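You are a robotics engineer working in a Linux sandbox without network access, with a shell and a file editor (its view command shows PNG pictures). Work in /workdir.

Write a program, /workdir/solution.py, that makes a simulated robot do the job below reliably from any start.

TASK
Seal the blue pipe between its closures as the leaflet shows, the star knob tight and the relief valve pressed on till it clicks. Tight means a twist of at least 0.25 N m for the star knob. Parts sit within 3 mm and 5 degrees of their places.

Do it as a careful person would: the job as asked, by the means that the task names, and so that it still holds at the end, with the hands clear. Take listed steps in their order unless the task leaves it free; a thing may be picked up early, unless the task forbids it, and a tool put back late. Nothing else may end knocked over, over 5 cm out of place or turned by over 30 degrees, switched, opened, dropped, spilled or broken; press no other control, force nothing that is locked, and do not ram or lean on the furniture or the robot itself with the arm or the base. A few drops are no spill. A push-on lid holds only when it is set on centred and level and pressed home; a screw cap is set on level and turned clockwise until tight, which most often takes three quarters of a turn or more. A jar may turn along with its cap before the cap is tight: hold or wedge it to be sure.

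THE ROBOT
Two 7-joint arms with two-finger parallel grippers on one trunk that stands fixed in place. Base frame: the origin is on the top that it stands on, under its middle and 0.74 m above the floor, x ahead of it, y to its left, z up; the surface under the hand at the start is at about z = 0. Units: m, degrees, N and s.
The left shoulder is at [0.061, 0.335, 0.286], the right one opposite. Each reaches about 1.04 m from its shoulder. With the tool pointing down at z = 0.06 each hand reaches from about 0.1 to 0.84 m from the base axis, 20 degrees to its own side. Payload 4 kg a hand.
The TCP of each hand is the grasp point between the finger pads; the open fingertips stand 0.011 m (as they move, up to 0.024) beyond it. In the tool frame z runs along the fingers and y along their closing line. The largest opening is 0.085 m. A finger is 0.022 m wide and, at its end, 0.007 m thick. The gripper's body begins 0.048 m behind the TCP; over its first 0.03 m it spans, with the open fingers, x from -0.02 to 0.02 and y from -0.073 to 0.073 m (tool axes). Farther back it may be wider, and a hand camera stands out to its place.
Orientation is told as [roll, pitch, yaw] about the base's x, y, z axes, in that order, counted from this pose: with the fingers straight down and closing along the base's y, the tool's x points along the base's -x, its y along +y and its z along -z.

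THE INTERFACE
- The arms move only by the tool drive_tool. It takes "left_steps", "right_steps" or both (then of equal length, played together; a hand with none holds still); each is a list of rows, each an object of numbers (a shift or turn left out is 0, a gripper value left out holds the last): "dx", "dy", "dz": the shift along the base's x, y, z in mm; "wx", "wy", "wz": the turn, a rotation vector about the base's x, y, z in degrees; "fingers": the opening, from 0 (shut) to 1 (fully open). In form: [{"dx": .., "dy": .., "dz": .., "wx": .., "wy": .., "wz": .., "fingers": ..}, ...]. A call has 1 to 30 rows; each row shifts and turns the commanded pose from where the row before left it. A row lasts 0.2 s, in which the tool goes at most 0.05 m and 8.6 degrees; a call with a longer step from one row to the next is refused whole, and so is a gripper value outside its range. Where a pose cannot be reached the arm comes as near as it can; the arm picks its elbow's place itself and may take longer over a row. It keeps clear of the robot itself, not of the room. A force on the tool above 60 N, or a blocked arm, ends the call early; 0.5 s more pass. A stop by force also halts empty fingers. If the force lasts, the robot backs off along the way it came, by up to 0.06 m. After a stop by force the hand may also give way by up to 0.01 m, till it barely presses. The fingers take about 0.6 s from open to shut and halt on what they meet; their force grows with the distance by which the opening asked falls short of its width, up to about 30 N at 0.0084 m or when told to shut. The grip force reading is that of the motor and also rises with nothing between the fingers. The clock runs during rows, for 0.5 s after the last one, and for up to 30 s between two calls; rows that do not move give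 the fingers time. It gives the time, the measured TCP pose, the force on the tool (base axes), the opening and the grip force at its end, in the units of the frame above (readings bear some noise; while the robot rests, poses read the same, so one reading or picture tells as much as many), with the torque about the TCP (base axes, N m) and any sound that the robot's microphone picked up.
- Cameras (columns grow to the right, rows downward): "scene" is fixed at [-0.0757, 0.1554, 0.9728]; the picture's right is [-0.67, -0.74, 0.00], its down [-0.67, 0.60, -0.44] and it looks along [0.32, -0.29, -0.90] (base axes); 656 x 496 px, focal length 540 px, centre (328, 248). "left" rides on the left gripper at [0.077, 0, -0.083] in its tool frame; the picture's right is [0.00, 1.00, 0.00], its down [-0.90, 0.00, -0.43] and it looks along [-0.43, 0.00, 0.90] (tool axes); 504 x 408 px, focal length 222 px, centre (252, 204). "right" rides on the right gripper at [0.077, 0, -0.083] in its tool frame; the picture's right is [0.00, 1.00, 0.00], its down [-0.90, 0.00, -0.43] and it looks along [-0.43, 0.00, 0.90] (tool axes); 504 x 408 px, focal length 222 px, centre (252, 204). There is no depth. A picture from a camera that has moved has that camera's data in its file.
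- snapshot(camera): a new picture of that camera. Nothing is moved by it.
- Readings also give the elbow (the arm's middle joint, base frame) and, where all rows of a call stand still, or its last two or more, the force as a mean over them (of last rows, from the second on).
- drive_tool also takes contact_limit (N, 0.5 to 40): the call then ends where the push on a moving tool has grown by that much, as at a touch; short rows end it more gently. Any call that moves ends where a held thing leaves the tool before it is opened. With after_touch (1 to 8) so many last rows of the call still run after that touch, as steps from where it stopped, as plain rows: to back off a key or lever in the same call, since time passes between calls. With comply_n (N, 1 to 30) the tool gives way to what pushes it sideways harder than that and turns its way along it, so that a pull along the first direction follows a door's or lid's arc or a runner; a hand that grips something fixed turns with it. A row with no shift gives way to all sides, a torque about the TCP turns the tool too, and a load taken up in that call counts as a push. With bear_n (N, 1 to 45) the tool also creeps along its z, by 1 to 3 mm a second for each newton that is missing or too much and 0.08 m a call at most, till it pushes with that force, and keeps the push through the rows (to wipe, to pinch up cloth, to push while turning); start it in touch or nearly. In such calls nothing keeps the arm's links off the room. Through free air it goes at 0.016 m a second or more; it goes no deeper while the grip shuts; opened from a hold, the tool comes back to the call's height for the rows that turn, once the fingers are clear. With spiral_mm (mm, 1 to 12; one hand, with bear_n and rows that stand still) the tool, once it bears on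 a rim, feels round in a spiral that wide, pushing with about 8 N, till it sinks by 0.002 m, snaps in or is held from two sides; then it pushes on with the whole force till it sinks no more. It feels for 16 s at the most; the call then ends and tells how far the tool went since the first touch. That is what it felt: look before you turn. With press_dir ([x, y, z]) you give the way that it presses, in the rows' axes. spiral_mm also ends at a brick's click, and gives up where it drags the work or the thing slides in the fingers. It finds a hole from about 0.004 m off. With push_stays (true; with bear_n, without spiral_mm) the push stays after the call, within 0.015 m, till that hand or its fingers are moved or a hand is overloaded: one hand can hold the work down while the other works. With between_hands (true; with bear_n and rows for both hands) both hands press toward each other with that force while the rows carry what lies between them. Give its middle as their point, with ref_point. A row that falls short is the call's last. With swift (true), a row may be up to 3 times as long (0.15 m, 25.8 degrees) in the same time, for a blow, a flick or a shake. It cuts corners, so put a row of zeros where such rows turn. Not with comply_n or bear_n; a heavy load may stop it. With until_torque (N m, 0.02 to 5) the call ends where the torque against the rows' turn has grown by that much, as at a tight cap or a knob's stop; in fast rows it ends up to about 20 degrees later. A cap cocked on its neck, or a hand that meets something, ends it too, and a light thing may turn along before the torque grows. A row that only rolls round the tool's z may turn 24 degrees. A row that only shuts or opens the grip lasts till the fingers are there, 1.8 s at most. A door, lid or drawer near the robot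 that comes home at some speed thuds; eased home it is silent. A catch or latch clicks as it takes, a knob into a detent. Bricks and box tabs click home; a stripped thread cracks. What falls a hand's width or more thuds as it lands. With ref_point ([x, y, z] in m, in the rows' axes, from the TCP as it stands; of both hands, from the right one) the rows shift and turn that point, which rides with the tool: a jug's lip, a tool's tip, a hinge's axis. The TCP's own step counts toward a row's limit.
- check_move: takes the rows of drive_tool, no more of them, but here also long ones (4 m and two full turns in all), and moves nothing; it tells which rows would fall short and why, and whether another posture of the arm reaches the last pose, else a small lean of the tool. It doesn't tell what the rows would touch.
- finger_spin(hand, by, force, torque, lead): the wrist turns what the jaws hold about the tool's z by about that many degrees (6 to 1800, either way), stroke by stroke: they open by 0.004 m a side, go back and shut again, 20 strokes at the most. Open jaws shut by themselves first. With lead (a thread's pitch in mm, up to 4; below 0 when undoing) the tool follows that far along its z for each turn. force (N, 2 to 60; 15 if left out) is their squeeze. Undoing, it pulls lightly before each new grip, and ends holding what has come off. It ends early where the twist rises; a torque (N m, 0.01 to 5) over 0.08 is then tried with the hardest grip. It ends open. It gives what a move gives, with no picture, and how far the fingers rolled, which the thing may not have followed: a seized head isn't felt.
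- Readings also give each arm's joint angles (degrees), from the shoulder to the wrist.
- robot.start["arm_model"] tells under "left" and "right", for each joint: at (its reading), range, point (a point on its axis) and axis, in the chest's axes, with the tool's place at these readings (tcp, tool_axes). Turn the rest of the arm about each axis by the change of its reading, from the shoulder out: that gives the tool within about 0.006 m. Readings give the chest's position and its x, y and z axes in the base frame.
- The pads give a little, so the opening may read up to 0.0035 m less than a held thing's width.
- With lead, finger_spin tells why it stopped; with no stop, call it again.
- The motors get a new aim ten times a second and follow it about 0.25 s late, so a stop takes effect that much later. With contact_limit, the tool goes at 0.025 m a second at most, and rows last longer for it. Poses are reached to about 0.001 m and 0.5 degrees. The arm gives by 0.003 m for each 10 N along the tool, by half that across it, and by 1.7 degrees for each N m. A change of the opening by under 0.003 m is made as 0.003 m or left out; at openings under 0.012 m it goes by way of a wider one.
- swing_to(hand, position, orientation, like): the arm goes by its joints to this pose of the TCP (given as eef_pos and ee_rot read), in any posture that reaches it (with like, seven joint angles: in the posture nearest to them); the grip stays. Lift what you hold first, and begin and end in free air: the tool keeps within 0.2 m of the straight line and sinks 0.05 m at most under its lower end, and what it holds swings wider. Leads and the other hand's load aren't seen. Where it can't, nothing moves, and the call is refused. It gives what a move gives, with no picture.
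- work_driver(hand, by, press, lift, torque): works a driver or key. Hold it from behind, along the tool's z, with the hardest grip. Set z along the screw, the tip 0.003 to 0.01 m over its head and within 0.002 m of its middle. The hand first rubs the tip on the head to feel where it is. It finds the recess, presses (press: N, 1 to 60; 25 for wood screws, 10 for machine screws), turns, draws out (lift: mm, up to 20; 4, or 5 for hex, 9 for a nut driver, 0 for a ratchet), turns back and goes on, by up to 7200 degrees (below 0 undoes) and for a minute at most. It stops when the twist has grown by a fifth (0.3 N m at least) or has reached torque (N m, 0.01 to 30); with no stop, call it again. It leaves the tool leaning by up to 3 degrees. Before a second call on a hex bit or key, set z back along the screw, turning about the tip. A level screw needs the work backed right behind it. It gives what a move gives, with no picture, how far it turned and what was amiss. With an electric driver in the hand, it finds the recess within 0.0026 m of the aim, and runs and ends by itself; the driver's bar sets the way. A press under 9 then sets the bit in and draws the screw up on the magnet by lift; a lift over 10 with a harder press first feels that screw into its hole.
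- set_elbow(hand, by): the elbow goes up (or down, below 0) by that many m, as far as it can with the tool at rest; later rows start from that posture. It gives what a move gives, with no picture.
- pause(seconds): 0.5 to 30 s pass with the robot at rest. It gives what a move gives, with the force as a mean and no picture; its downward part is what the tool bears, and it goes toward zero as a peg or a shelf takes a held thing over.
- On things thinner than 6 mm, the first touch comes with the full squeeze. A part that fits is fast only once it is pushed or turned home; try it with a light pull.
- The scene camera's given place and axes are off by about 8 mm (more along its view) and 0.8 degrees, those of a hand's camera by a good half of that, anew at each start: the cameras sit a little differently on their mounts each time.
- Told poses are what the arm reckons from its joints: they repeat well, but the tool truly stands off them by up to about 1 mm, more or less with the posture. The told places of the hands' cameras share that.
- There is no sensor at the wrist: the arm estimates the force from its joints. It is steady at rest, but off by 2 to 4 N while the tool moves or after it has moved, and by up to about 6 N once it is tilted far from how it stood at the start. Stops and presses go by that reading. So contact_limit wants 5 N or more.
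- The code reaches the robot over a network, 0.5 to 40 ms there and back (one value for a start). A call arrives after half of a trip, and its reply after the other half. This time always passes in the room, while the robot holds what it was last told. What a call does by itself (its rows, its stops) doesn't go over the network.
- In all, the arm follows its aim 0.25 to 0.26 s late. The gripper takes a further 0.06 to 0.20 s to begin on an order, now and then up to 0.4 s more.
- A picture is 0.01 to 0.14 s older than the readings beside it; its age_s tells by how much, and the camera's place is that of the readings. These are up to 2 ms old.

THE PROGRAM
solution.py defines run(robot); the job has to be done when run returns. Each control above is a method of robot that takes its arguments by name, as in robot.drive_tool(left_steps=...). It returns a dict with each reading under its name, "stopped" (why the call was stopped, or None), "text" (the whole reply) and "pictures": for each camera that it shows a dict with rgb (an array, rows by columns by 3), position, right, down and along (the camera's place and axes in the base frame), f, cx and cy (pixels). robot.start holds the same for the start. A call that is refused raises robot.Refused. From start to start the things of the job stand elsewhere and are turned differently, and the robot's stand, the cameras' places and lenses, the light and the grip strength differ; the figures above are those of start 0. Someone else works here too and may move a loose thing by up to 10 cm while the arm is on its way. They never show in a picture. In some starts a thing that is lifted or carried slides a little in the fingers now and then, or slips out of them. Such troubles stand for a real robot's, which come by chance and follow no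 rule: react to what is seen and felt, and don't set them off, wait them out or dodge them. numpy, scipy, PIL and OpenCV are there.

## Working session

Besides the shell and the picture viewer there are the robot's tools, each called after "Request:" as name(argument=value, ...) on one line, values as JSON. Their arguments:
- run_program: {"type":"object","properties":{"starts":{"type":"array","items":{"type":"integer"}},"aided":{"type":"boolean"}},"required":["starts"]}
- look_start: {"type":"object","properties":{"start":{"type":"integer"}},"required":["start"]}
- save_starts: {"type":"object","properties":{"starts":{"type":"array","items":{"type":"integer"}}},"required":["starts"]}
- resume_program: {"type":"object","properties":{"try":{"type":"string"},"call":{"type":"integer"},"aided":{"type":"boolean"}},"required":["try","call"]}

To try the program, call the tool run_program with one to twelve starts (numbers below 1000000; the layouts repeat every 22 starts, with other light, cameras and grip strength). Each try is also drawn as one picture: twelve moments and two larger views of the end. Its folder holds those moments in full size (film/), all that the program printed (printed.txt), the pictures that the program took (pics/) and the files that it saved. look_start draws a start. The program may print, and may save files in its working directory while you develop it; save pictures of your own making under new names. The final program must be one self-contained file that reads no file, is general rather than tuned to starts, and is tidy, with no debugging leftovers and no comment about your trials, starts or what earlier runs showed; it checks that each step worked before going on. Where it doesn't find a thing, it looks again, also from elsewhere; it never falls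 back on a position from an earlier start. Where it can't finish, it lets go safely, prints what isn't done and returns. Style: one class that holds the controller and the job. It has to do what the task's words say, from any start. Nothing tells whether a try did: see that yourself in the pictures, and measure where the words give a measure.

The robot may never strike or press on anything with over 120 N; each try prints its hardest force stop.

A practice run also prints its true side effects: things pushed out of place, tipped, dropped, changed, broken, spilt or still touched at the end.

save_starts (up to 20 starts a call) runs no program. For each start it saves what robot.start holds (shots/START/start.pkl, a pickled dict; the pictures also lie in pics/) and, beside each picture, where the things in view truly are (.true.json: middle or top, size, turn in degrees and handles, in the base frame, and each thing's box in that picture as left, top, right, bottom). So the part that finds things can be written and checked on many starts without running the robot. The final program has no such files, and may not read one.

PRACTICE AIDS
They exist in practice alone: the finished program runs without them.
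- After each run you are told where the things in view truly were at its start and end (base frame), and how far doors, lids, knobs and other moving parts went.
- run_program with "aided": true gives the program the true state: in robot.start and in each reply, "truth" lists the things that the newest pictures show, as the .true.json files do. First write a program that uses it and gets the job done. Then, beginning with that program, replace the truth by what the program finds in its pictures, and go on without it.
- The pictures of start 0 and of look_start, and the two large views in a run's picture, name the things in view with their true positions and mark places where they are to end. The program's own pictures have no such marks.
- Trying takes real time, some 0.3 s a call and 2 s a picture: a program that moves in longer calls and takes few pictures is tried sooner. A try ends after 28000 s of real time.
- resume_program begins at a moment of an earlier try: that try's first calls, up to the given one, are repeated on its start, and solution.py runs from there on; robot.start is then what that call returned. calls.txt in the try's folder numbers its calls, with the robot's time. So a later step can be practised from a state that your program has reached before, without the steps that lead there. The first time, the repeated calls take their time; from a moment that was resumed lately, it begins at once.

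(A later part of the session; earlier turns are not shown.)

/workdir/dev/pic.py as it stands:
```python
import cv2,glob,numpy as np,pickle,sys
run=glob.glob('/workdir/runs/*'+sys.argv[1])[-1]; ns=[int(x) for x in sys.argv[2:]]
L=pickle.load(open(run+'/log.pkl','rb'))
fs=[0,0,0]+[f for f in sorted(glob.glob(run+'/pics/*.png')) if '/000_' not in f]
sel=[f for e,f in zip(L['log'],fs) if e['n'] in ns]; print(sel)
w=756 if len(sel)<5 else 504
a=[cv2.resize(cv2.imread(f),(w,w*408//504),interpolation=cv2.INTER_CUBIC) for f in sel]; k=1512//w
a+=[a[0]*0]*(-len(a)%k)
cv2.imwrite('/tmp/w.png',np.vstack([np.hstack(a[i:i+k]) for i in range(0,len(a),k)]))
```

```bash
cd /workdir; python3 dev/pic.py runs/044_start11 36 38 50 52 53 55
```

```text
Traceback (most recent call last):
  File "/workdir/dev/pic.py", line 2, in <module>
    run=glob.glob('/workdir/runs/*'+sys.argv[1])[-1]; ns=[int(x) for x in sys.argv[2:]]
        ~~~~~~~~~~~~~~~~~~~~~~~~~~~~~~~~~~~~~~~~^^^^
IndexError: list index out of range
```

View /tmp/w.png

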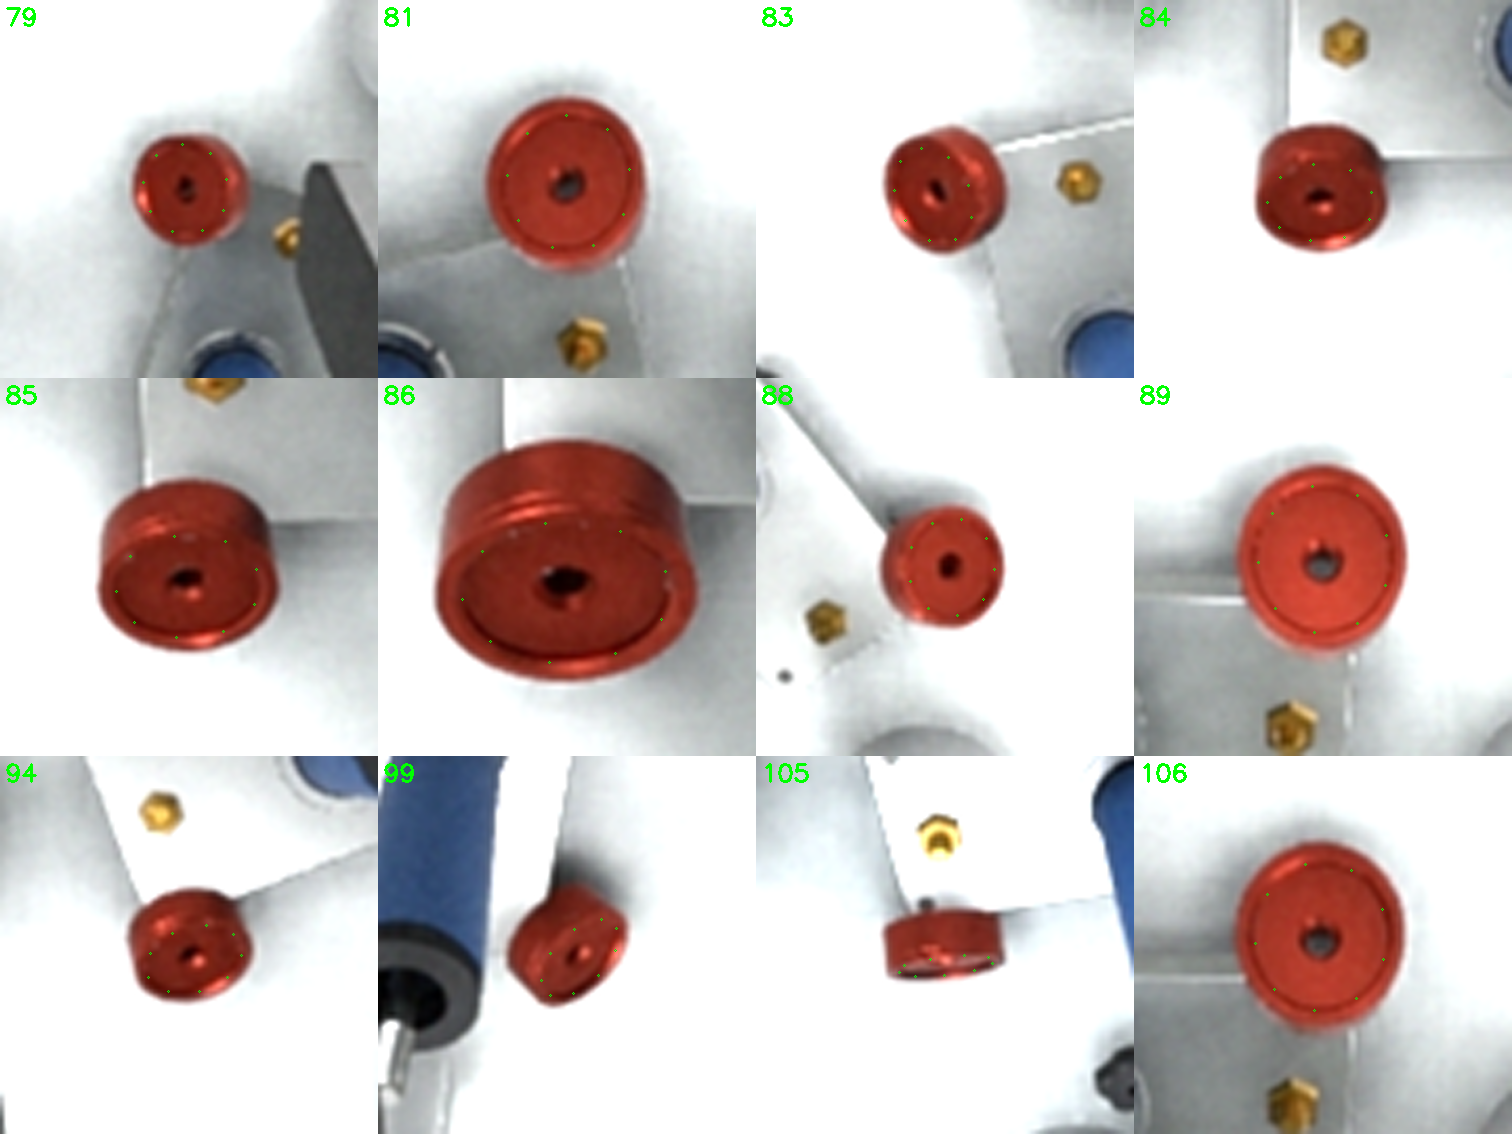

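```bash
cd /workdir; python3 dev/pic.py 044_start11 36 38 50 52 53 55
```

```text
['/workdir/runs/044_start11/pics/138_right.png', '/workdir/runs/044_start11/pics/141_left.png', '/workdir/runs/044_start11/pics/173_right.png', '/workdir/runs/044_start11/pics/179_right.png', '/workdir/runs/044_start11/pics/181_right.png', '/workdir/runs/044_start11/pics/189_right.png']
```

View /tmp/w.png

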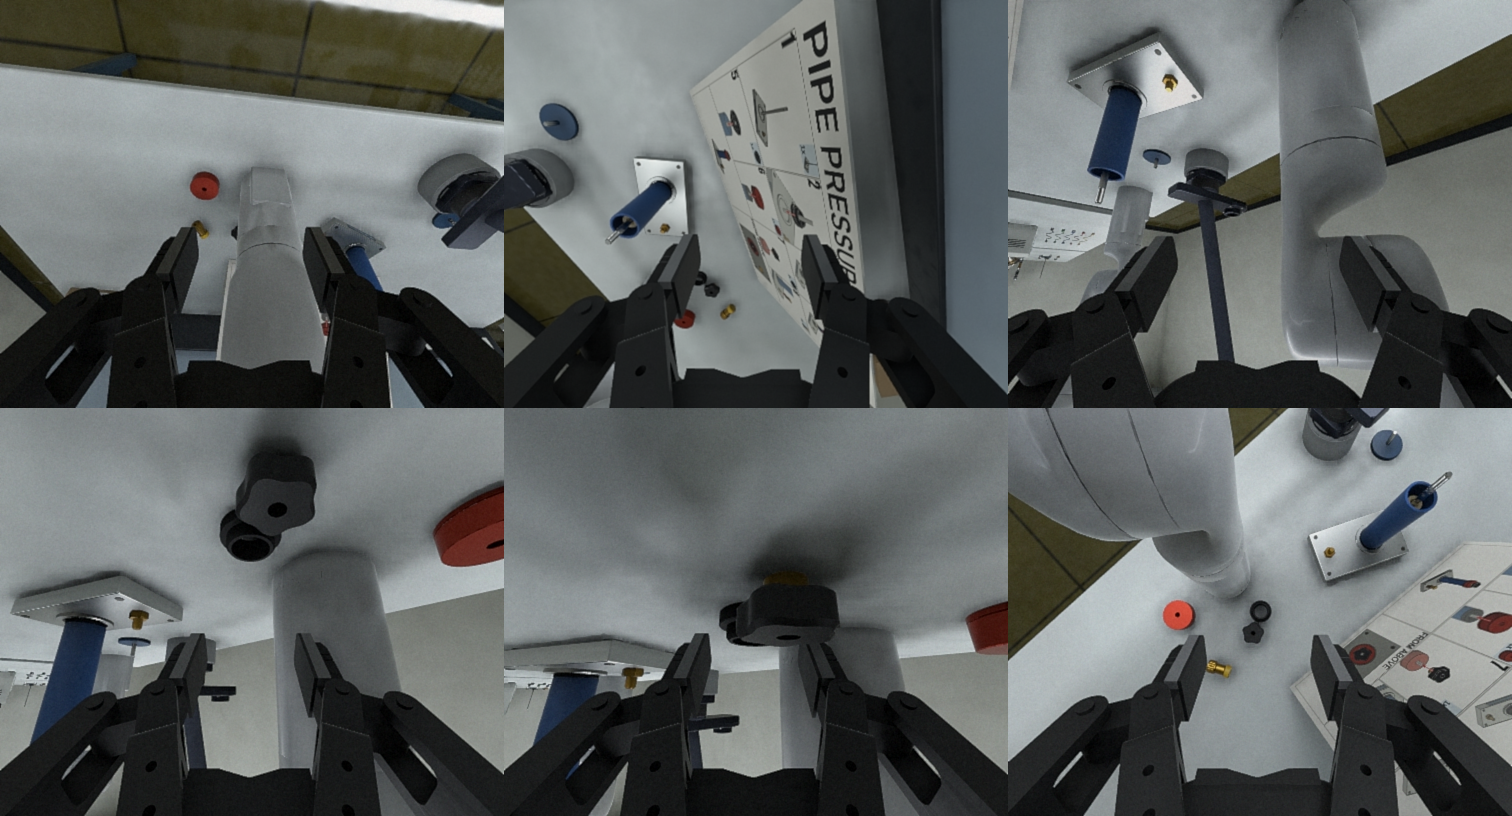

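```bash
cd /workdir; for s in 6 16 18 5; do echo "== $s"; grep -n "Setback\|STEP\|TRUTH\|LETGO\|DROPS" runs/044_start$s/debug.txt | cut -c1-200; done
```

```text
== 6
1:DROPS {'lower seal': (np.str_('lift'), array([0.4, 0.1, 0.5])), 'upper seal': (np.str_('lift'), array([0.7, 0.9, 0.3])), 'top closure': (np.str_('lift'), array([0.6, 0.1, 0.7])), 'star knob': (np.st
14:STEP lower seal 9.0
39:LETGO lower seal lift 107.38653146403429
41:Setback: the seal slipped out of the hand
46:  TRUTH [('pipe seal', [0.005, 0.126, 0.008], 180), ('pipe seal', [0.145, -0.093, 0.008], 180)]
47:STEP lower seal 42.2
73:LETGO upper seal lift 160.60107056169653
75:Setback: the seal slipped out of the hand
80:  TRUTH [('pipe seal', [0.005, 0.126, 0.008], 180), ('pipe seal', [0.146, -0.093, 0.008], 180)]
81:STEP lower seal 89.6
143:Setback: something is in the way of the right hand
146:  TRUTH [('pipe seal', [0.005, 0.126, 0.008], 180), ('pipe seal', [0.291, 0.14, 0.008], 0)]
147:STEP lower seal 184.3
199:STEP filler core 267.2
238:STEP pipe 333.9
282:STEP upper seal 447.4
321:STEP top closure 491.1
346:LETGO top closure lift 138.0988800603489
348:Setback: the top closure slipped out of the hand
353:  TRUTH [('top closure', [0.132, -0.166, 0.01], 0)]
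354:STEP top closure 533.0
397:STEP star knob 589.2
420:LETGO star knob post 221.60023629952641
422:Setback: the star knob slipped out of the hand
426:  TRUTH [('star knob', [0.276, 0.147, 0.014], 43)]
427:STEP star knob 620.9
441:Setback: the star knob is not where it was
445:  TRUTH [('star knob', [0.276, 0.147, 0.014], 43)]
446:STEP star knob 644.5
461:Setback: the star knob is not where it was
465:  TRUTH [('star knob', [0.276, 0.147, 0.014], 43)]
466:STEP star knob 673.2
477:Setback: the star knob is not where it was
480:  TRUTH [('star knob', [0.276, 0.147, 0.014], 43)]
481:STEP star knob 696.5
492:Setback: the star knob is not where it was
495:  TRUTH [('star knob', [0.276, 0.147, 0.014], 43)]
496:STEP star knob 717.8
570:Setback: no hand can take the star knob to its place
574:  TRUTH [('star knob', [0.219, -0.107, 0.012], 0)]
575:STEP star knob 872.9
627:STEP relief valve 1151.2
== 16
1:DROPS {'pipe': (np.str_('post'), array([0.4, 0.4, 0.6])), 'upper seal': (np.str_('lift'), array([0.8, 0.8, 0.3])), 'relief valve': (np.str_('lift'), array([0.1, 0.4, 0.9]))}
17:STEP lower seal 12.9
60:STEP filler core 79.3
101:STEP pipe 125.3
126:LETGO pipe post 216.4031451767709
128:Setback: the pipe slipped out of the hand
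133:  TRUTH [('test pipe', [0.195, -0.069, 0.096], 1)]
134:STEP pipe 157.9
224:Setback: the pipe does not go into its place
227:  TRUTH [('test pipe', [0.211, -0.064, 0.32], 1)]
228:STEP pipe 247.3
286:Setback: the pipe does not go into its place
301:  TRUTH [('test pipe', [0.231, 0.141, 0.02], 90)]
302:STEP pipe 335.6
386:STEP upper seal 527.0
414:LETGO upper seal lift 163.00031691835375
416:Setback: the seal slipped out of the hand
422:  TRUTH [('pipe seal', [0.149, 0.189, 0.008], 0)]
423:STEP upper seal 571.6
529:STEP top closure 730.3
567:STEP star knob 772.6
624:STEP relief valve 1021.6
648:LETGO relief valve lift 51.462232830966414
650:Setback: the relief valve slipped out of the hand
656:  TRUTH [('relief valve', [0.276, 0.263, 0.011], 90)]
657:STEP relief valve 1060.0
== 18
1:DROPS {'lower seal': (np.str_('post'), array([0.9, 0.7, 0.2])), 'filler core': (np.str_('lift'), array([0.2, 0.4, 0.1])), 'pipe': (np.str_('lift'), array([0.5, 0.5, 0.4])), 'star knob': (np.str_('wa
14:STEP lower seal 7.6
40:LETGO lower seal post 228.8999991166552
42:Setback: the seal slipped out of the hand
46:  TRUTH [('pipe seal', [0.352, -0.352, 0.032], 0), ('pipe seal', [0.401, -0.543, 0.008], 180)]
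47:STEP lower seal 44.4
80:Setback: the right hand cannot put the seal down there
82:  TRUTH [('pipe seal', [0.351, -0.351, 0.259], 1), ('pipe seal', [0.401, -0.543, 0.008], 180)]
83:STEP lower seal 91.1
84:Setback: the right hand cannot put the seal down there
98:  TRUTH [('pipe seal', [0.292, -0.475, 0.008], 0), ('pipe seal', [0.401, -0.543, 0.008], 180)]
99:STEP lower seal 110.9
145:STEP filler core 170.5
171:LETGO filler core lift 88.08904303175396
173:Setback: the filler core slipped out of the hand
179:  TRUTH [('filler core', [0.177, -0.253, 0.065], 0)]
180:STEP filler core 209.0
226:STEP pipe 263.2
249:LETGO pipe lift 127.00009008544366
251:Setback: the pipe slipped out of the hand
257:  TRUTH [('test pipe', [-0.215, -0.26, -0.72], 90)]
258:STEP pipe 313.0
376:Setback: the pipe, the base plate or the leaflet is not to be found
379:  TRUTH [('test pipe', [-0.215, -0.26, -0.72], 90)]
380:STEP pipe 605.7
507:Setback: the pipe, the base plate or the leaflet is not to be found
510:  TRUTH [('test pipe', [-0.215, -0.26, -0.72], 90)]
511:STEP pipe 846.9
640:Setback: the pipe, the base plate or the leaflet is not to be found
643:  TRUTH [('test pipe', [-0.215, -0.26, -0.72], 90)]
644:STEP pipe 1097.0
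764:Setback: the pipe, the base plate or the leaflet is not to be found
767:  TRUTH [('test pipe', [-0.215, -0.26, -0.72], 90)]
768:STEP pipe 1330.1
898:Setback: the pipe, the base plate or the leaflet is not to be found
901:  TRUTH [('test pipe', [-0.215, -0.26, -0.72], 90)]
902:STEP pipe 1574.9
1032:Setback: the pipe, the base plate or the leaflet is not to be found
1035:  TRUTH [('test pipe', [-0.215, -0.26, -0.72], 90)]
1036:STEP pipe 1817.9
1166:Setback: the pipe, the base plate or the leaflet is not to be found
1169:  TRUTH [('test pipe', [-0.215, -0.26, -0.72], 90)]
1172:  TRUTH [('test pipe', [-0.215, -0.26, -0.72], 90)]
== 5
1:DROPS {'lower seal': (np.str_('lift'), array([0.5, 0.9, 0.6])), 'filler core': (np.str_('lift'), array([0.8, 0.2, 0.5])), 'pipe': (np.str_('lift'), array([0.5, 0.1, 0.1])), 'upper seal': (np.str_('l
14:STEP lower seal 5.6
35:LETGO lower seal lift 120.07225333295357
37:Setback: the seal slipped out of the hand
42:  TRUTH [('pipe seal', [0.009, 0.136, 0.008], 180), ('pipe seal', [0.058, -0.095, 0.008], 180)]
43:STEP lower seal 36.8
71:LETGO upper seal lift 198.19980748347592
73:Setback: the seal slipped out of the hand
78:  TRUTH []
79:STEP lower seal 89.5
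186:STEP filler core 259.4
205:LETGO filler core lift 185.30070354502155
207:Setback: the filler core slipped out of the hand
211:  TRUTH [('filler core', [0.221, 0.172, 0.065], 0)]
212:STEP filler core 285.0
309:STEP pipe 467.6
330:LETGO pipe lift 130.3874348373333
332:Setback: the pipe slipped out of the hand
337:  TRUTH [('test pipe', [0.158, 0.341, 0.06], 0)]
338:STEP pipe 502.4
383:STEP upper seal 560.3
426:STEP top closure 608.1
471:STEP star knob 663.1
514:STEP relief valve 903.2
540:LETGO relief valve way 228.98884711774613
542:Setback: the relief valve slipped out of the hand
547:  TRUTH [('relief valve', [0.058, -0.401, 0.011], 90)]
548:STEP relief valve 948.1
590:Setback: it found no way there; nothing moved
593:  TRUTH [('relief valve', [0.058, -0.401, 0.011], 90)]
594:STEP relief valve 1021.0
618:Setback: the relief valve slipped out of the hand
623:  TRUTH [('relief valve', [0.061, -0.401, 0.011], 90)]
624:STEP relief valve 1051.7
635:Setback: it found no way there; nothing moved
638:  TRUTH [('relief valve', [0.061, -0.401, 0.011], 90)]
639:STEP relief valve 1066.5
672:Setback: something is in the way of the right hand
674:  TRUTH [('relief valve', [0.186, -0.03, 0.261], 0)]
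675:STEP relief valve 1111.9
```

```bash
cd /workdir; sed -n 420,575p runs/044_start6/debug.txt | cut -c1-250
```

```text
LETGO star knob post 221.60023629952641
    619.3 l drive 4x{'fingers': 0.5}  -> [208.4 106.4 253.7] [0.1, -0.1, 0.0] F [-0.2, -1.6, 1.9] w 42.9 0.1 ['heard: thud']
Setback: the star knob slipped out of the hand
    620.9 l drive 1x{'fingers': 0.68}  -> [208.4 106.4 253.6] [0.1, -0.1, 0.1] F [-0.2, -1.5, 1.9] w 58.1 0.0 
   LOOK 82 scene 1.5s plate q0.82 s0.66 u32.2 [194.5  88. ] yaw-67.2 e[ 1.5  9.  -0.5]
         *valve[ 335. -104.] p89 q0.89 l0.15 u1.8 e[-0.2 -0.2  0.2] T90 | *peg[246. 293.] p0 q0.81 l0.15 u1.7 | *knob[279. 157.] p52 q0.53 l0.02 u40.3 e[ 3.3 10.2  1.8] T43
  TRUTH [('star knob', [0.276, 0.147, 0.014], 43)]
STEP star knob 620.9
    625.5 l swing_to dev1 -> [270.  137.3 315.4] [-0.1, 15.1, 57.2] F [-0.4, -1.7, 0.5] w 58.1 0.1 
   LOOK 83 left 1.5s plate q0.87 s0.80 u2.2 [193.6  79.5] yaw-67.4 e[ 0.6  0.5 -0.5]
         *valve[ 335. -104.] p89 q0.89 l0.15 u2.2 e[0.5 0.4 0.2] T90 | *knob[282. 147.] p53 q0.82 l0.05 u1.8 e[ 5.8 -0.5  1.8] T43 | *peg[246. 293.] p0 q0.81 l0.15 u1.7
  PLAN star knob [281.8 146.5  15.8] none None
    633.0 l swing_to dev28 -> [331.5 485.4 369.7] [0.0, 0.0, 109.0] F [2.7, -2.1, 0.3] w 58.1 0.1 
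    634.3 r drive 1x{'fingers': 1.0}  -> [134.8 -45.6 776.2] [-48.3, 24.1, -175.0] F [-0.3, 0.3, 0.1] w 85.1 0.1 
    636.2 r swing_to dev2 -> [222.1 123.4 551.9] [-23.9, 14.8, -176.2] F [-0.8, 0.4, 0.2] w 85.1 0.1 
    638.1 r swing_to dev1 -> [270.2 145.6 271.6] [0.0, 8.0, -178.4] F [0.7, 1.4, 2.5] w 85.1 0.1 
   LOOK 84 right 1.1s plate q0.88 s0.92 u2.0 [193.8  78.7] yaw-67.5 e[ 0.8 -0.3 -0.5]
         *peg[246. 293.] p0 q0.92 l0.15 u1.9 | *valve[ 336. -104.] p90 q0.92 l0.15 u2.3 e[ 0.8 -0.   0.2] T90 | *knob[281. 146.] p31 q0.75 l0.01 u1.5 e[ 5.4 -1.3  0.5] T43
    641.3 r drive 4x{'dx': -0.04, 'dy': 0.62, 'dz': -23.84, 'wz': -3.41}  -> [270.1 148.7 176.7] [0.3, 7.9, 168.2] F [-1.9, -0.9, 1.2] w 85.1 0.2 
   LOOK 85 right 1.1s plate q0.88 s0.73 u2.1 [193.3  78.6] yaw-67.5 e[ 0.3 -0.4 -0.5]
         *peg[246. 293.] p0 q0.92 l0.15 u1.9 | *valve[ 336. -104.] p90 q0.92 l0.15 u2.3 e[ 0.8 -0.   0.2] T90 | *knob[277. 147.] p52 q0.78 l0.02 u1.2 e[0.6 0.4 1.8] T43
Setback: the star knob is not where it was
    644.5 r drive 4x{'dz': 17.7}  -> [270.  148.4 248.6] [0.1, 7.9, 168.3] F [-0.6, 1.6, 1.3] w 85.1 0.1 
   LOOK 86 scene 1.7s plate q0.82 s0.66 u32.2 [194.4  88. ] yaw-67.2 e[ 1.4  9.  -0.5]
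         *peg[246. 293.] p0 q0.92 l0.15 u1.9 | *valve[ 336. -104.] p90 q0.92 l0.15 u2.3 e[ 0.8 -0.   0.2] T90 | *knob[277. 147.] p52 q0.78 l0.02 u1.2 e[0.6 0.4 1.8] T43
  TRUTH [('star knob', [0.276, 0.147, 0.014], 43)]
STEP star knob 644.5
    648.3 r swing_to dev0 -> [346.1  72.7 295.5] [0.0, -0.1, 133.1] F [-1.3, 1.3, 0.0] w 85.1 0.1 
   LOOK 87 right 1.3s plate q0.88 s0.84 u2.6 [193.1  79. ] yaw-67.6 e[ 0.1 -0.  -0.5]
         *peg[246. 293.] p0 q0.92 l0.15 u1.9 | *valve[ 335. -104.] p90 q0.88 l0.15 u1.8 e[-0.1  0.2  0.2] T90 | *knob[276. 147.] p52 q0.88 l0.05 u1.9 e[0.1 0.4 1.8] T43
  PLAN star knob [276.1 147.4  15.8] none None
    652.5 r drive 1x{'fingers': 1.0}  -> [346.2  72.5 295.6] [0.0, -0.1, 133.1] F [-1.1, 1.5, 0.2] w 85.1 0.0 
    656.1 r swing_to dev2 -> [330.2  88.1 284.6] [-2.2, -5.4, -176.2] F [0.6, -0.6, 0.2] w 85.1 0.0 
    659.7 r swing_to dev2 -> [315.6 104.8 276.6] [-11.4, -2.8, -125.8] F [0.4, -0.7, 0.2] w 85.1 0.0 
    663.3 r swing_to dev3 -> [302.3 122.6 271. ] [-13.8, 10.5, -77.0] F [-1.3, -0.4, 0.8] w 85.1 0.0 
    666.9 r swing_to dev1 -> [290.6 140.5 268.9] [0.0, 23.0, -25.7] F [0.2, -0.9, 1.5] w 85.1 0.0 
   LOOK 88 right 1.2s plate q0.83 s0.88 u2.0 [193.5  79.1] yaw-67.4 e[ 0.5  0.1 -0.5]
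         *peg[246. 293.] p0 q0.94 l0.15 u1.8 | valve[ 335. -104.] p90 q0.88 l0.15 u1.8 | *knob[276. 146.] p52 q0.75 l0.01 u1.6 e[ 0.2 -0.5  0.2] T43
    670.2 r drive 4x{'dx': 0.46, 'dy': 1.24, 'dz': -24.23, 'wz': 5.53}  -> [292.6 145.3 171.7] [0.0, 23.1, -3.5] F [0.2, -1.2, -0.1] w 85.1 0.1 
   LOOK 89 right 1.1s plate q0.76 s0.89 u1.6 [193.6  78.5] yaw-67.4 e[ 0.6 -0.5 -0.5]
         *peg[246. 293.] p0 q0.91 l0.15 u1.6 | *valve[ 335. -104.] p90 q0.88 l0.15 u1.8 e[-0.1  0.2  0.2] T90 | *knob[281. 145.] p53 q0.72 l0.01 u1.2 e[ 5.3 -1.8  1.8] T43
Setback: the star knob is not where it was
    673.2 r drive 4x{'dz': 19.33}  -> [292.6 144.8 248.8] [0.0, 23.0, -3.5] F [0.5, 0.0, -2.1] w 85.1 0.0 
   LOOK 90 scene 1.9s plate q0.82 s0.66 u32.2 [194.4  88. ] yaw-67.2 e[ 1.4  9.  -0.5]
         *peg[246. 293.] p0 q0.91 l0.15 u1.6 | *valve[ 335. -104.] p90 q0.88 l0.15 u1.8 e[-0.1  0.2  0.2] T90 | *knob[281. 145.] p53 q0.72 l0.01 u1.2 e[ 5.3 -1.8  1.8] T43
  TRUTH [('star knob', [0.276, 0.147, 0.014], 43)]
STEP star knob 673.2
    678.3 l swing_to dev21 -> [362.9 409.3 369.3] [-0.3, -0.1, 94.4] F [-1.5, 1.8, 1.4] w 58.1 0.0 
    683.4 r swing_to dev1 -> [235.1 236.6 295.4] [0.0, -0.1, -63.5] F [1.0, -0.4, 0.0] w 85.1 0.1 
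   LOOK 91 right 1.3s plate q0.79 s0.74 u3.0 [194.5  78.9] yaw-67.4 e[ 1.5 -0.1 -0.5]
         *knob[276. 148.] p91 q0.96 l0.15 u1.9 e[-0.   1.5  3. ] T43 | *peg[246. 293.] p0 q0.95 l0.15 u1.6 | *valve[ 335. -104.] p90 q0.88 l0.15 u1.8 e[-0.1  0.2  0.2] T90
  PLAN star knob [276.  148.5  17. ] none None
    689.7 r swing_to dev2 -> [135.  -45.7 775.6] [41.9, 35.1, -47.4] F [0.6, 0.4, -0.4] w 85.1 0.1 
    691.0 l drive 1x{'fingers': 1.0}  -> [362.7 409.6 369.3] [-0.3, 0.0, 94.4] F [-1.3, 1.8, 1.4] w 84.7 0.1 
    696.5 l swing_to dev4 -> [291.3 137.6 268.3] [0.2, -26.2, 145.1] F [1.2, -0.4, -0.2] w 84.7 0.0 
   LOOK 92 left 2.1s plate q0.83 s0.89 u2.1 [192.4  79.4] yaw-67.7 e[-0.6  0.4 -0.5]
         *peg[246. 293.] p0 q0.95 l0.15 u1.6 | *knob[278. 147.] p0 q0.88 l0.03 u1.5 e[ 1.9 -0.1 -2.5] T43 | valve[ 335. -104.] p90 q0.88 l0.15 u1.8
Setback: the star knob is not where it was
   LOOK 93 scene 2.4s plate q0.83 s0.66 u32.2 [194.5  88. ] yaw-67.2 e[ 1.5  9.  -0.5]
         *peg[246. 293.] p0 q0.95 l0.15 u1.6 | *knob[278. 147.] p0 q0.88 l0.03 u1.5 e[ 1.9 -0.1 -2.5] T43 | *valve[ 335. -104.] p90 q0.88 l0.15 u1.8 e[-0.1  0.2  0.2] T90
  TRUTH [('star knob', [0.276, 0.147, 0.014], 43)]
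STEP star knob 696.5
    704.2 l swing_to dev3 -> [431.8 216.8 259.2] [0.1, -15.0, -156.6] F [-0.7, -1.7, -0.1] w 84.7 0.0 
   LOOK 94 left 1.4s plate q0.72 s0.93 u3.5 [192.3  78.6] yaw-67.4 e[-0.7 -0.4 -0.5]
         *peg[246. 293.] p0 q0.95 l0.15 u1.6 | *valve[ 335. -104.] p90 q0.88 l0.15 u1.8 e[-0.1  0.2  0.2] T90 | *knob[278. 144.] p52 q0.88 l0.03 u2.3 e[ 2.  -3.4  1.8] T43
  PLAN star knob [278.  143.6  15.8] left cost 2.96 pick 0.79 drop 0.40 tilt 53 slant 0 [-31.8  60.2 -28.3 128.7 -37.9  31.7 160.3]
    707.1 l drive 1x{'fingers': 1.0}  -> [431.8 216.8 259.2] [0.1, -15.0, -156.7] F [-0.7, -1.7, -0.1] w 84.7 0.2 
    711.7 l swing_to dev0 -> [461.2 123.8 301.1] [20.8, 18.2, 135.3] F [0.5, -0.2, -0.9] w 84.7 0.1 
    715.4 l swing_to dev0 -> [352.2 161.2 259.2] [19.2, 40.3, 99.2] F [3.5, -0.4, -0.8] w 84.7 0.1 
    717.8 l swing_to dev1 -> [284.4 159.4 263.5] [-0.2, 52.8, 68.6] F [1.7, -1.7, 0.1] w 84.7 0.0 
   LOOK 95 left 1.6s plate q0.76 s0.88 u2.1 [193.4  78.5] yaw-67.1 e[ 0.4 -0.5 -0.5]
         peg[246. 293.] p0 q0.95 l0.15 u1.6 | *valve[ 335. -104.] p90 q0.88 l0.15 u1.8 e[-0.1  0.2  0.2] T90 | *knob[279. 146.] p0 q0.75 l0.01 u1.6 e[ 2.9 -0.5 -2.5] T43
Setback: the star knob is not where it was
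   LOOK 96 scene 3.6s plate q0.83 s0.66 u32.2 [194.4  87.9] yaw-67.1 e[ 1.4  8.9 -0.5]
         *peg[246. 293.] p0 q0.95 l0.15 u1.6 | *valve[ 335. -104.] p90 q0.88 l0.15 u1.8 e[-0.1  0.2  0.2] T90 | *knob[279. 146.] p0 q0.75 l0.01 u1.6 e[ 2.9 -0.5 -2.5] T43
  TRUTH [('star knob', [0.276, 0.147, 0.014], 43)]
STEP star knob 717.8
    726.6 l swing_to dev0 -> [409.  383.2 277.4] [-5.6, 28.3, 71.7] F [0.3, -2.0, -0.5] w 84.7 0.0 
    728.8 l swing_to dev3 -> [385.1 653.3 371.5] [0.1, 0.0, 87.4] F [-0.9, -3.5, -1.0] w 84.7 0.0 
    733.4 r swing_to dev2 -> [179.1 126.7 290.7] [-0.2, 0.0, 11.1] F [-0.6, 1.2, 1.7] w 85.1 0.0 
   LOOK 97 right 1.6s plate q0.83 s0.88 u2.0 [194.   78.5] yaw-67.4 e[ 1.  -0.5 -0.5]
         *knob[274. 147.] p88 q1.09 l0.15 u1.9 e[-2.3 -0.3  5. ] T43 | *peg[246. 293.] p0 q0.95 l0.15 u1.6 | *valve[ 335. -104.] p90 q0.88 l0.15 u1.8 e[-0.1  0.2  0.2] T90
  PLAN star knob [273.7 146.7  19. ] none None
    750.4 r drive 1x{'fingers': 0.0}  -> [179.1 126.6 291. ] [-0.2, 0.0, 11.0] F [-0.7, 0.8, 1.6] w 0.0 27.3 
    753.4 r swing_to dev4 -> [246.  149.7 281.2] [0.1, -0.1, -6.1] F [-2.1, 1.1, 0.2] w 0.0 27.7 
   LOOK 98 right 1.2s plate q0.78 s0.80 u2.1 [193.8  78.6] yaw-67.9 e[ 0.8 -0.4 -0.5]
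         *knob[277. 147.] p52 q0.96 l0.03 u1.6 e[1.  0.1 1.8] T43 | *peg[246. 293.] p0 q0.94 l0.15 u1.8 | *valve[ 335. -104.] p90 q0.88 l0.15 u1.8 e[-0.1  0.2  0.2] T90
    756.7 r drive 5x{'dx': 0.67, 'dy': 0.06, 'dz': -27.69, 'wx': -0.02, 'wy': 0.02}  -> [250.  149.4 142.2] [-0.1, 0.0, -6.1] F [0.1, -0.4, 0.7] w 0.0 27.5 
   LOOK 99 right 1.5s plate q0.69 s0.52 u2.3 [194.2  78.8] yaw-67.7 e[ 1.2 -0.2 -0.5]
         *peg[246. 293.] p0 q0.90 l0.15 u1.5 | *valve[ 335. -104.] p90 q0.88 l0.15 u1.8 e[-0.1  0.2  0.2] T90 | *knob[277. 146.] p42 q0.82 l0.10 u1.2 e[ 0.5 -0.6  0.6] T43
    763.5 r drive 4x{'dx': -0.27, 'dz': -25.17, 'wx': 0.02} {'contact_limit': 8} -> [248.3 150.4  41.7] [-0.1, 0.0, -6.1] F [1.3, 0.0, 1.0] w 0.0 27.4 
    764.4 r drive 1x{'dx': 0.62, 'dy': -1.01, 'dz': -0.17, 'wx': 0.1, 'wy': -0.01}  -> [249.1 149.3  41.3] [-0.1, 0.0, -6.1] F [0.6, 0.0, 1.2] w 0.0 27.3 
      joints [ 89.9  49.8  36.6  92.3 -36.2  50.4 134.6]
    770.8 r drive 28x{'dx': 1.95, 'dy': -0.21} {'contact_limit': 10} -> [304.8 143.6  41.9] [-0.1, 0.0, -6.1] F [-0.4, 0.4, 1.0] w 0.0 23.7 
    772.6 r drive 5x{'dx': -2.19, 'dy': 0.23, 'dz': 2.0}  -> [293.7 144.5  52.3] [0.0, 0.0, -6.1] F [2.6, 0.5, 0.4] w 0.0 26.8 
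    773.7 r drive 2x{'dx': -22.39, 'dy': 2.44, 'dz': 9.62}  -> [249.4 148.6  71. ] [0.0, -0.1, -6.2] F [-0.6, -0.6, 1.0] w 0.0 27.3 
    776.5 r drive 10x{'dz': 18.9}  -> [248.7 149.3 260.6] [0.0, 0.0, -6.1] F [-1.1, 1.3, -1.4] w 0.0 27.0 
    778.0 r drive 1x{'fingers': 1.0}  -> [249.  149.4 260. ] [-0.1, 0.0, -6.1] F [-0.7, 0.8, -1.3] w 85.1 0.0 
   LOOK 100 right 1.1s plate q0.80 s0.71 u2.2 [193.8  78.6] yaw-67.8 e[ 0.8 -0.4 -0.5]
         *peg[246. 293.] p0 q0.94 l0.15 u1.8 | *knob[327. 142.] p88 q0.89 l0.15 u1.7 e[-2.7 -0.2  5. ] T45 | *valve[ 335. -104.] p90 q0.88 l0.15 u1.8 e[-0.1  0.2  0.2] T90
  PLAN star knob [327.3 141.8  19. ] none None
    791.1 r swing_to dev2 -> [ 58.4  32.8 511.8] [10.6, -7.2, 34.1] F [0.9, 0.5, 0.4] w 85.1 0.0 
    792.9 l drive 1x{'fingers': 0.0}  -> [385.3 652.8 371.5] [0.1, 0.0, 87.4] F [-1.1, -3.4, -0.8] w 0.0 18.2 
    795.5 l swing_to dev1 -> [467.9 372.6 327.5] [0.3, -0.4, 71.9] F [-1.1, 0.0, 0.2] w 0.0 18.4 
    798.1 l swing_to dev3 -> [354.7 139.1 281.3] [0.0, 0.1, 55.8] F [-0.8, -0.4, 0.8] w 0.0 17.7 
   LOOK 101 left 1.4s plate q0.82 s0.50 u3.5 [191.8  78.5] yaw-67.6 e[-1.2 -0.5 -0.5]
         *knob[329. 141.] p52 q1.09 l0.15 u1.6 e[-1.2 -1.1  1.8] T45 | *peg[245. 293.] p0 q0.92 l0.15 u2.2 | valve[ 335. -104.] p90 q0.88 l0.15 u1.8
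    801.6 l drive 5x{'dx': 0.37, 'dy': -0.04, 'dz': -27.71, 'wx': 0.02, 'wy': -0.01, 'wz': 0.03}  -> [356.7 139.8 142.4] [0.1, 0.0, 55.9] F [-0.7, -1.2, 3.5] w 0.0 18.4 
   LOOK 102 left 1.1s noplate [(0.8, 0.15)]
         *knob[329. 142.] p45 q1.11 l0.15 u1.1 e[-0.6  0.   0.5] T45 | valve[ 335. -104.] p90 q0.88 l0.15 u1.8 | *peg[245. 294.] p0 q0.81 l0.15 u2.1
    807.8 l drive 4x{'dx': 0.11, 'dy': 0.06, 'dz': -25.24, 'wx': -0.01, 'wy': -0.02, 'wz': 0.02} {'contact_limit': 8} -> [357.5 140.3  41.5] [0.0, 0.0, 55.9] F [-0.3, -1.1, 2.0] w 0.0 18.2 
      joints [ 31.2  32.9  -1.5 123.7   2.1  23.5  89.8]
    814.2 l drive 28x{'dx': -1.96, 'dy': 0.14} {'contact_limit': 10} -> [301.6 142.8  42. ] [0.0, 0.0, 56.4] F [1.8, -1.4, 0.2] w 0.0 18.7 
    815.9 l drive 5x{'dx': 2.19, 'dy': -0.15, 'dz': 2.0}  -> [312.8 141.5  52.1] [0.0, 0.0, 56.4] F [-0.7, -0.4, 0.5] w 0.0 19.1 
    817.1 l drive 2x{'dx': 22.18, 'dy': -0.72, 'dz': 9.67}  -> [357.1 141.   71.3] [0.1, 0.1, 56.3] F [1.7, -1.9, 0.3] w 0.0 18.1 
    819.8 l drive 10x{'dz': 18.8}  -> [356.4 140.4 259. ] [-0.1, 0.0, 56.4] F [0.5, -3.0, -0.2] w 0.0 18.3 
    821.3 l drive 1x{'fingers': 1.0}  -> [356.6 140.4 258.6] [0.0, 0.0, 56.4] F [0.6, -3.0, -0.2] w 85.1 0.1 
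   LOOK 103 left 1.1s plate q0.84 s0.38 u4.4 [192.8  79.1] yaw-67.4 e[-0.2  0.1 -0.5]
         *peg[246. 294.] p0 q0.91 l0.15 u2.1 | valve[ 335. -104.] p90 q0.88 l0.15 u1.8 | *knob[289. 154.] p52 q0.85 l0.07 u1.5 e[-0.4 -0.1  1.8] T45
  PLAN star knob [288.6 153.9  15.8] none None
    827.8 l swing_to dev11 -> [362.  410.3 369.5] [0.1, 0.2, 104.4] F [-0.8, -0.7, -0.1] w 85.1 0.1 
    828.7 r drive 1x{'fingers': 1.0}  -> [ 58.7  33.1 511.5] [10.6, -7.1, 34.1] F [1.0, 1.0, 0.5] w 85.1 0.1 
    831.4 r swing_to dev2 -> [302.1 144.6 268.7] [0.0, 23.1, -37.2] F [-1.2, 1.0, 0.7] w 85.1 0.1 
   LOOK 104 right 1.2s plate q0.85 s0.90 u2.0 [193.7  79.8] yaw-67.5 e[ 0.7  0.8 -0.5]
         *peg[246. 295.] p0 q0.93 l0.15 u1.8 | *valve[ 335. -104.] p90 q0.88 l0.15 u1.8 e[-0.1  0.2  0.2] T90 | *knob[289. 154.] p52 q0.79 l0.10 u1.6 e[0.4 0.4 1.8] T45
    834.6 r drive 4x{'dx': 0.15, 'dy': 0.12, 'dz': -23.78, 'wx': -0.01, 'wy': -0.02, 'wz': 0.53}  -> [302.5 143.8 173.1] [-0.1, 23.0, -35.1] F [-0.5, -1.5, -0.3] w 85.1 0.1 
   LOOK 105 right 1.4s plate q0.78 s0.71 u2.1 [193.9  78.4] yaw-67.5 e[ 0.9 -0.6 -0.5]
         *peg[246. 293.] p0 q0.91 l0.15 u1.5 | valve[ 335. -104.] p90 q0.88 l0.15 u1.8 | *knob[289. 153.] p52 q0.75 l0.15 u1.2 e[ 0.4 -0.9  1.8] T45
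    837.7 r drive 1x{'fingers': 0.54}  -> [302.  144.6 173. ] [0.0, 22.9, -35.0] F [-1.3, -1.8, -0.2] w 46.4 0.0 
    839.0 r drive 3x{'dx': 0.11, 'dy': -0.45, 'dz': -26.48, 'wx': 0.02, 'wy': 0.03, 'wz': -0.76}  -> [302.2 143.5  93.9] [-0.1, 23.0, -37.0] F [-0.2, -1.6, -0.3] w 46.4 0.2 
   LOOK 106 right 1.4s plate q0.73 s0.57 u2.2 [193.5  78.7] yaw-67.5 e[ 0.5 -0.3 -0.5]
         valve[ 335. -104.] p90 q0.88 l0.15 u1.8 | *peg[246. 294.] p0 q0.85 l0.15 u1.3 | *knob[289. 154.] p44 q0.70 l0.15 u0.9 e[ 0.3 -0.1  0.5] T45
    844.2 r drive 3x{'dx': 0.02, 'dy': 0.21, 'dz': -20.54, 'wx': 0.02, 'wy': -0.02, 'wz': 0.04} {'contact_limit': 12} -> [302.1 143.1  32.2] [-0.2, 22.9, -37.0] F [-1.7, 0.5, 2.1] w 46.4 0.0 
   LOOK 107 right 1.4s noplate [(0.46, 0.28)]
         valve[ 335. -104.] p90 q0.88 l0.15 u1.8 | *peg[246. 294.] p0 q0.85 l0.15 u1.3 | *knob[289. 153.] p45 q0.58 l0.15 u0.7 e[-0.1 -0.5  0.5] T45
      joints [ 50.4  49.9   1.3  89.8 -33.5  47.2 118. ]
    847.9 r drive 1x{'fingers': 0.0}  -> [302.1 143.5  32.7] [0.1, 22.8, -36.9] F [-1.2, 0.4, 1.0] w 37.2 33.5 
    851.2 r drive 13x{'dz': 18.51}  -> [301.7 143.6 272.8] [0.1, 22.8, -36.9] F [0.6, -0.3, -1.4] w 37.2 33.6 
   LOOK 108 right 0.2s plate q0.86 s0.90 u2.0 [193.7  78.8] yaw-67.4 e[ 0.7 -0.2 -0.5] | HELD q[0.4, 0.48, 0.48, 0.48, 0.69, 0.69, 0.38] s0.85 d[-0.2  0.   0.7] r[ 0.1 -8.4 -0. ] e[ 0.4 -0.3 -1.1] T44 ADOPT now e[ 0.4 -0.3 -1.1] T44
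    856.1 r swing_to dev2 -> [275.2  19.2 276.5] [-20.8, 1.0, -107.0] F [-1.4, 1.2, 0.7] w 37.2 34.0 
    860.4 r swing_to dev0 -> [ 222.5 -101.5  272.8] [-2.1, -21.3, -175.8] F [0.0, 0.7, 0.4] w 37.2 34.2 
    861.5 r swing_to dev1 -> [ 219.1 -108.8  271.4] [0.0, -21.5, -179.8] F [0.9, 1.0, -0.3] w 37.2 34.2 
   LOOK 109 right 0.2s plate q0.74 s0.88 u2.4 [192.8  79.1] yaw-67.3 e[-0.2  0.1 -0.5] | HELD q[0.61, 0.64, 0.59, 0.21, 0.28, 0.26, 0.64] s0.84 d[-0.1 -0.1 -0.1] r[ 0.4 -0.1 -0.2] e[-1.2 -0.7 -0.7] T3 now e[-1.2 -0.8 -0.8] T3
    864.1 r drive 7x{'dx': -0.04, 'dy': 0.05, 'dz': -29.96, 'wx': -0.01}  -> [ 218.9 -108.4   61.3] [0.0, -21.5, -179.7] F [-0.4, 1.2, 0.6] w 37.2 33.5 
      joints [ 39.6  33.    0.9 124.1 -20.7  42.  -20.8]
    866.4 r drive 6x{'dx': -0.02, 'dy': -0.01, 'dz': -4.27, 'wx': -0.01, 'wy': 0.01, 'wz': -0.02} {'contact_limit': 6} -> [ 219.2 -107.7   36.8] [0.1, -21.5, 179.7] F [-1.1, 0.2, 2.0] w 37.2 34.1 ["stopped in row 6 (right hand): the force on the tool
    867.5 r drive 1x{'fingers': 0.56}  -> [ 219.2 -107.7   36.8] [0.1, -21.5, 179.7] F [-0.6, 0.5, 1.5] w 48.0 0.0 
   LOOK 110 right 0.7s noplate [(0.76, 0.19)]
         peg[246. 293.] p0 q0.94 l0.15 u1.8 | valve[ 335. -104.] p90 q0.88 l0.15 u1.8 | *knob[ 218. -107.] p0 q0.72 l0.15 u1.4 e[-0.9 -0.1 -0.5]
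    871.7 r drive 12x{'dz': 18.47}  -> [ 218.7 -108.2  259.1] [0.1, -21.4, 179.7] F [-0.4, 1.7, -0.4] w 48.0 0.1 
Setback: no hand can take the star knob to its place
    872.9 r drive 1x{'fingers': 0.68}  -> [ 218.7 -108.1  258.7] [0.1, -21.5, 179.7] F [-0.6, 1.6, -0.1] w 58.1 0.0 
   LOOK 111 scene 2.5s plate q0.82 s0.66 u32.2 [194.4  88. ] yaw-67.2 e[ 1.4  9.  -0.5]
         *peg[246. 293.] p0 q0.94 l0.15 u1.8 | *valve[ 335. -104.] p90 q0.88 l0.15 u1.8 e[-0.1  0.2  0.2] T90 | *knob[ 218. -107.] p0 q0.72 l0.15 u1.4 e[-0.9 -0.1 -0.5]
  TRUTH [('star knob', [0.219, -0.107, 0.012], 0)]
STEP star knob 872.9
```

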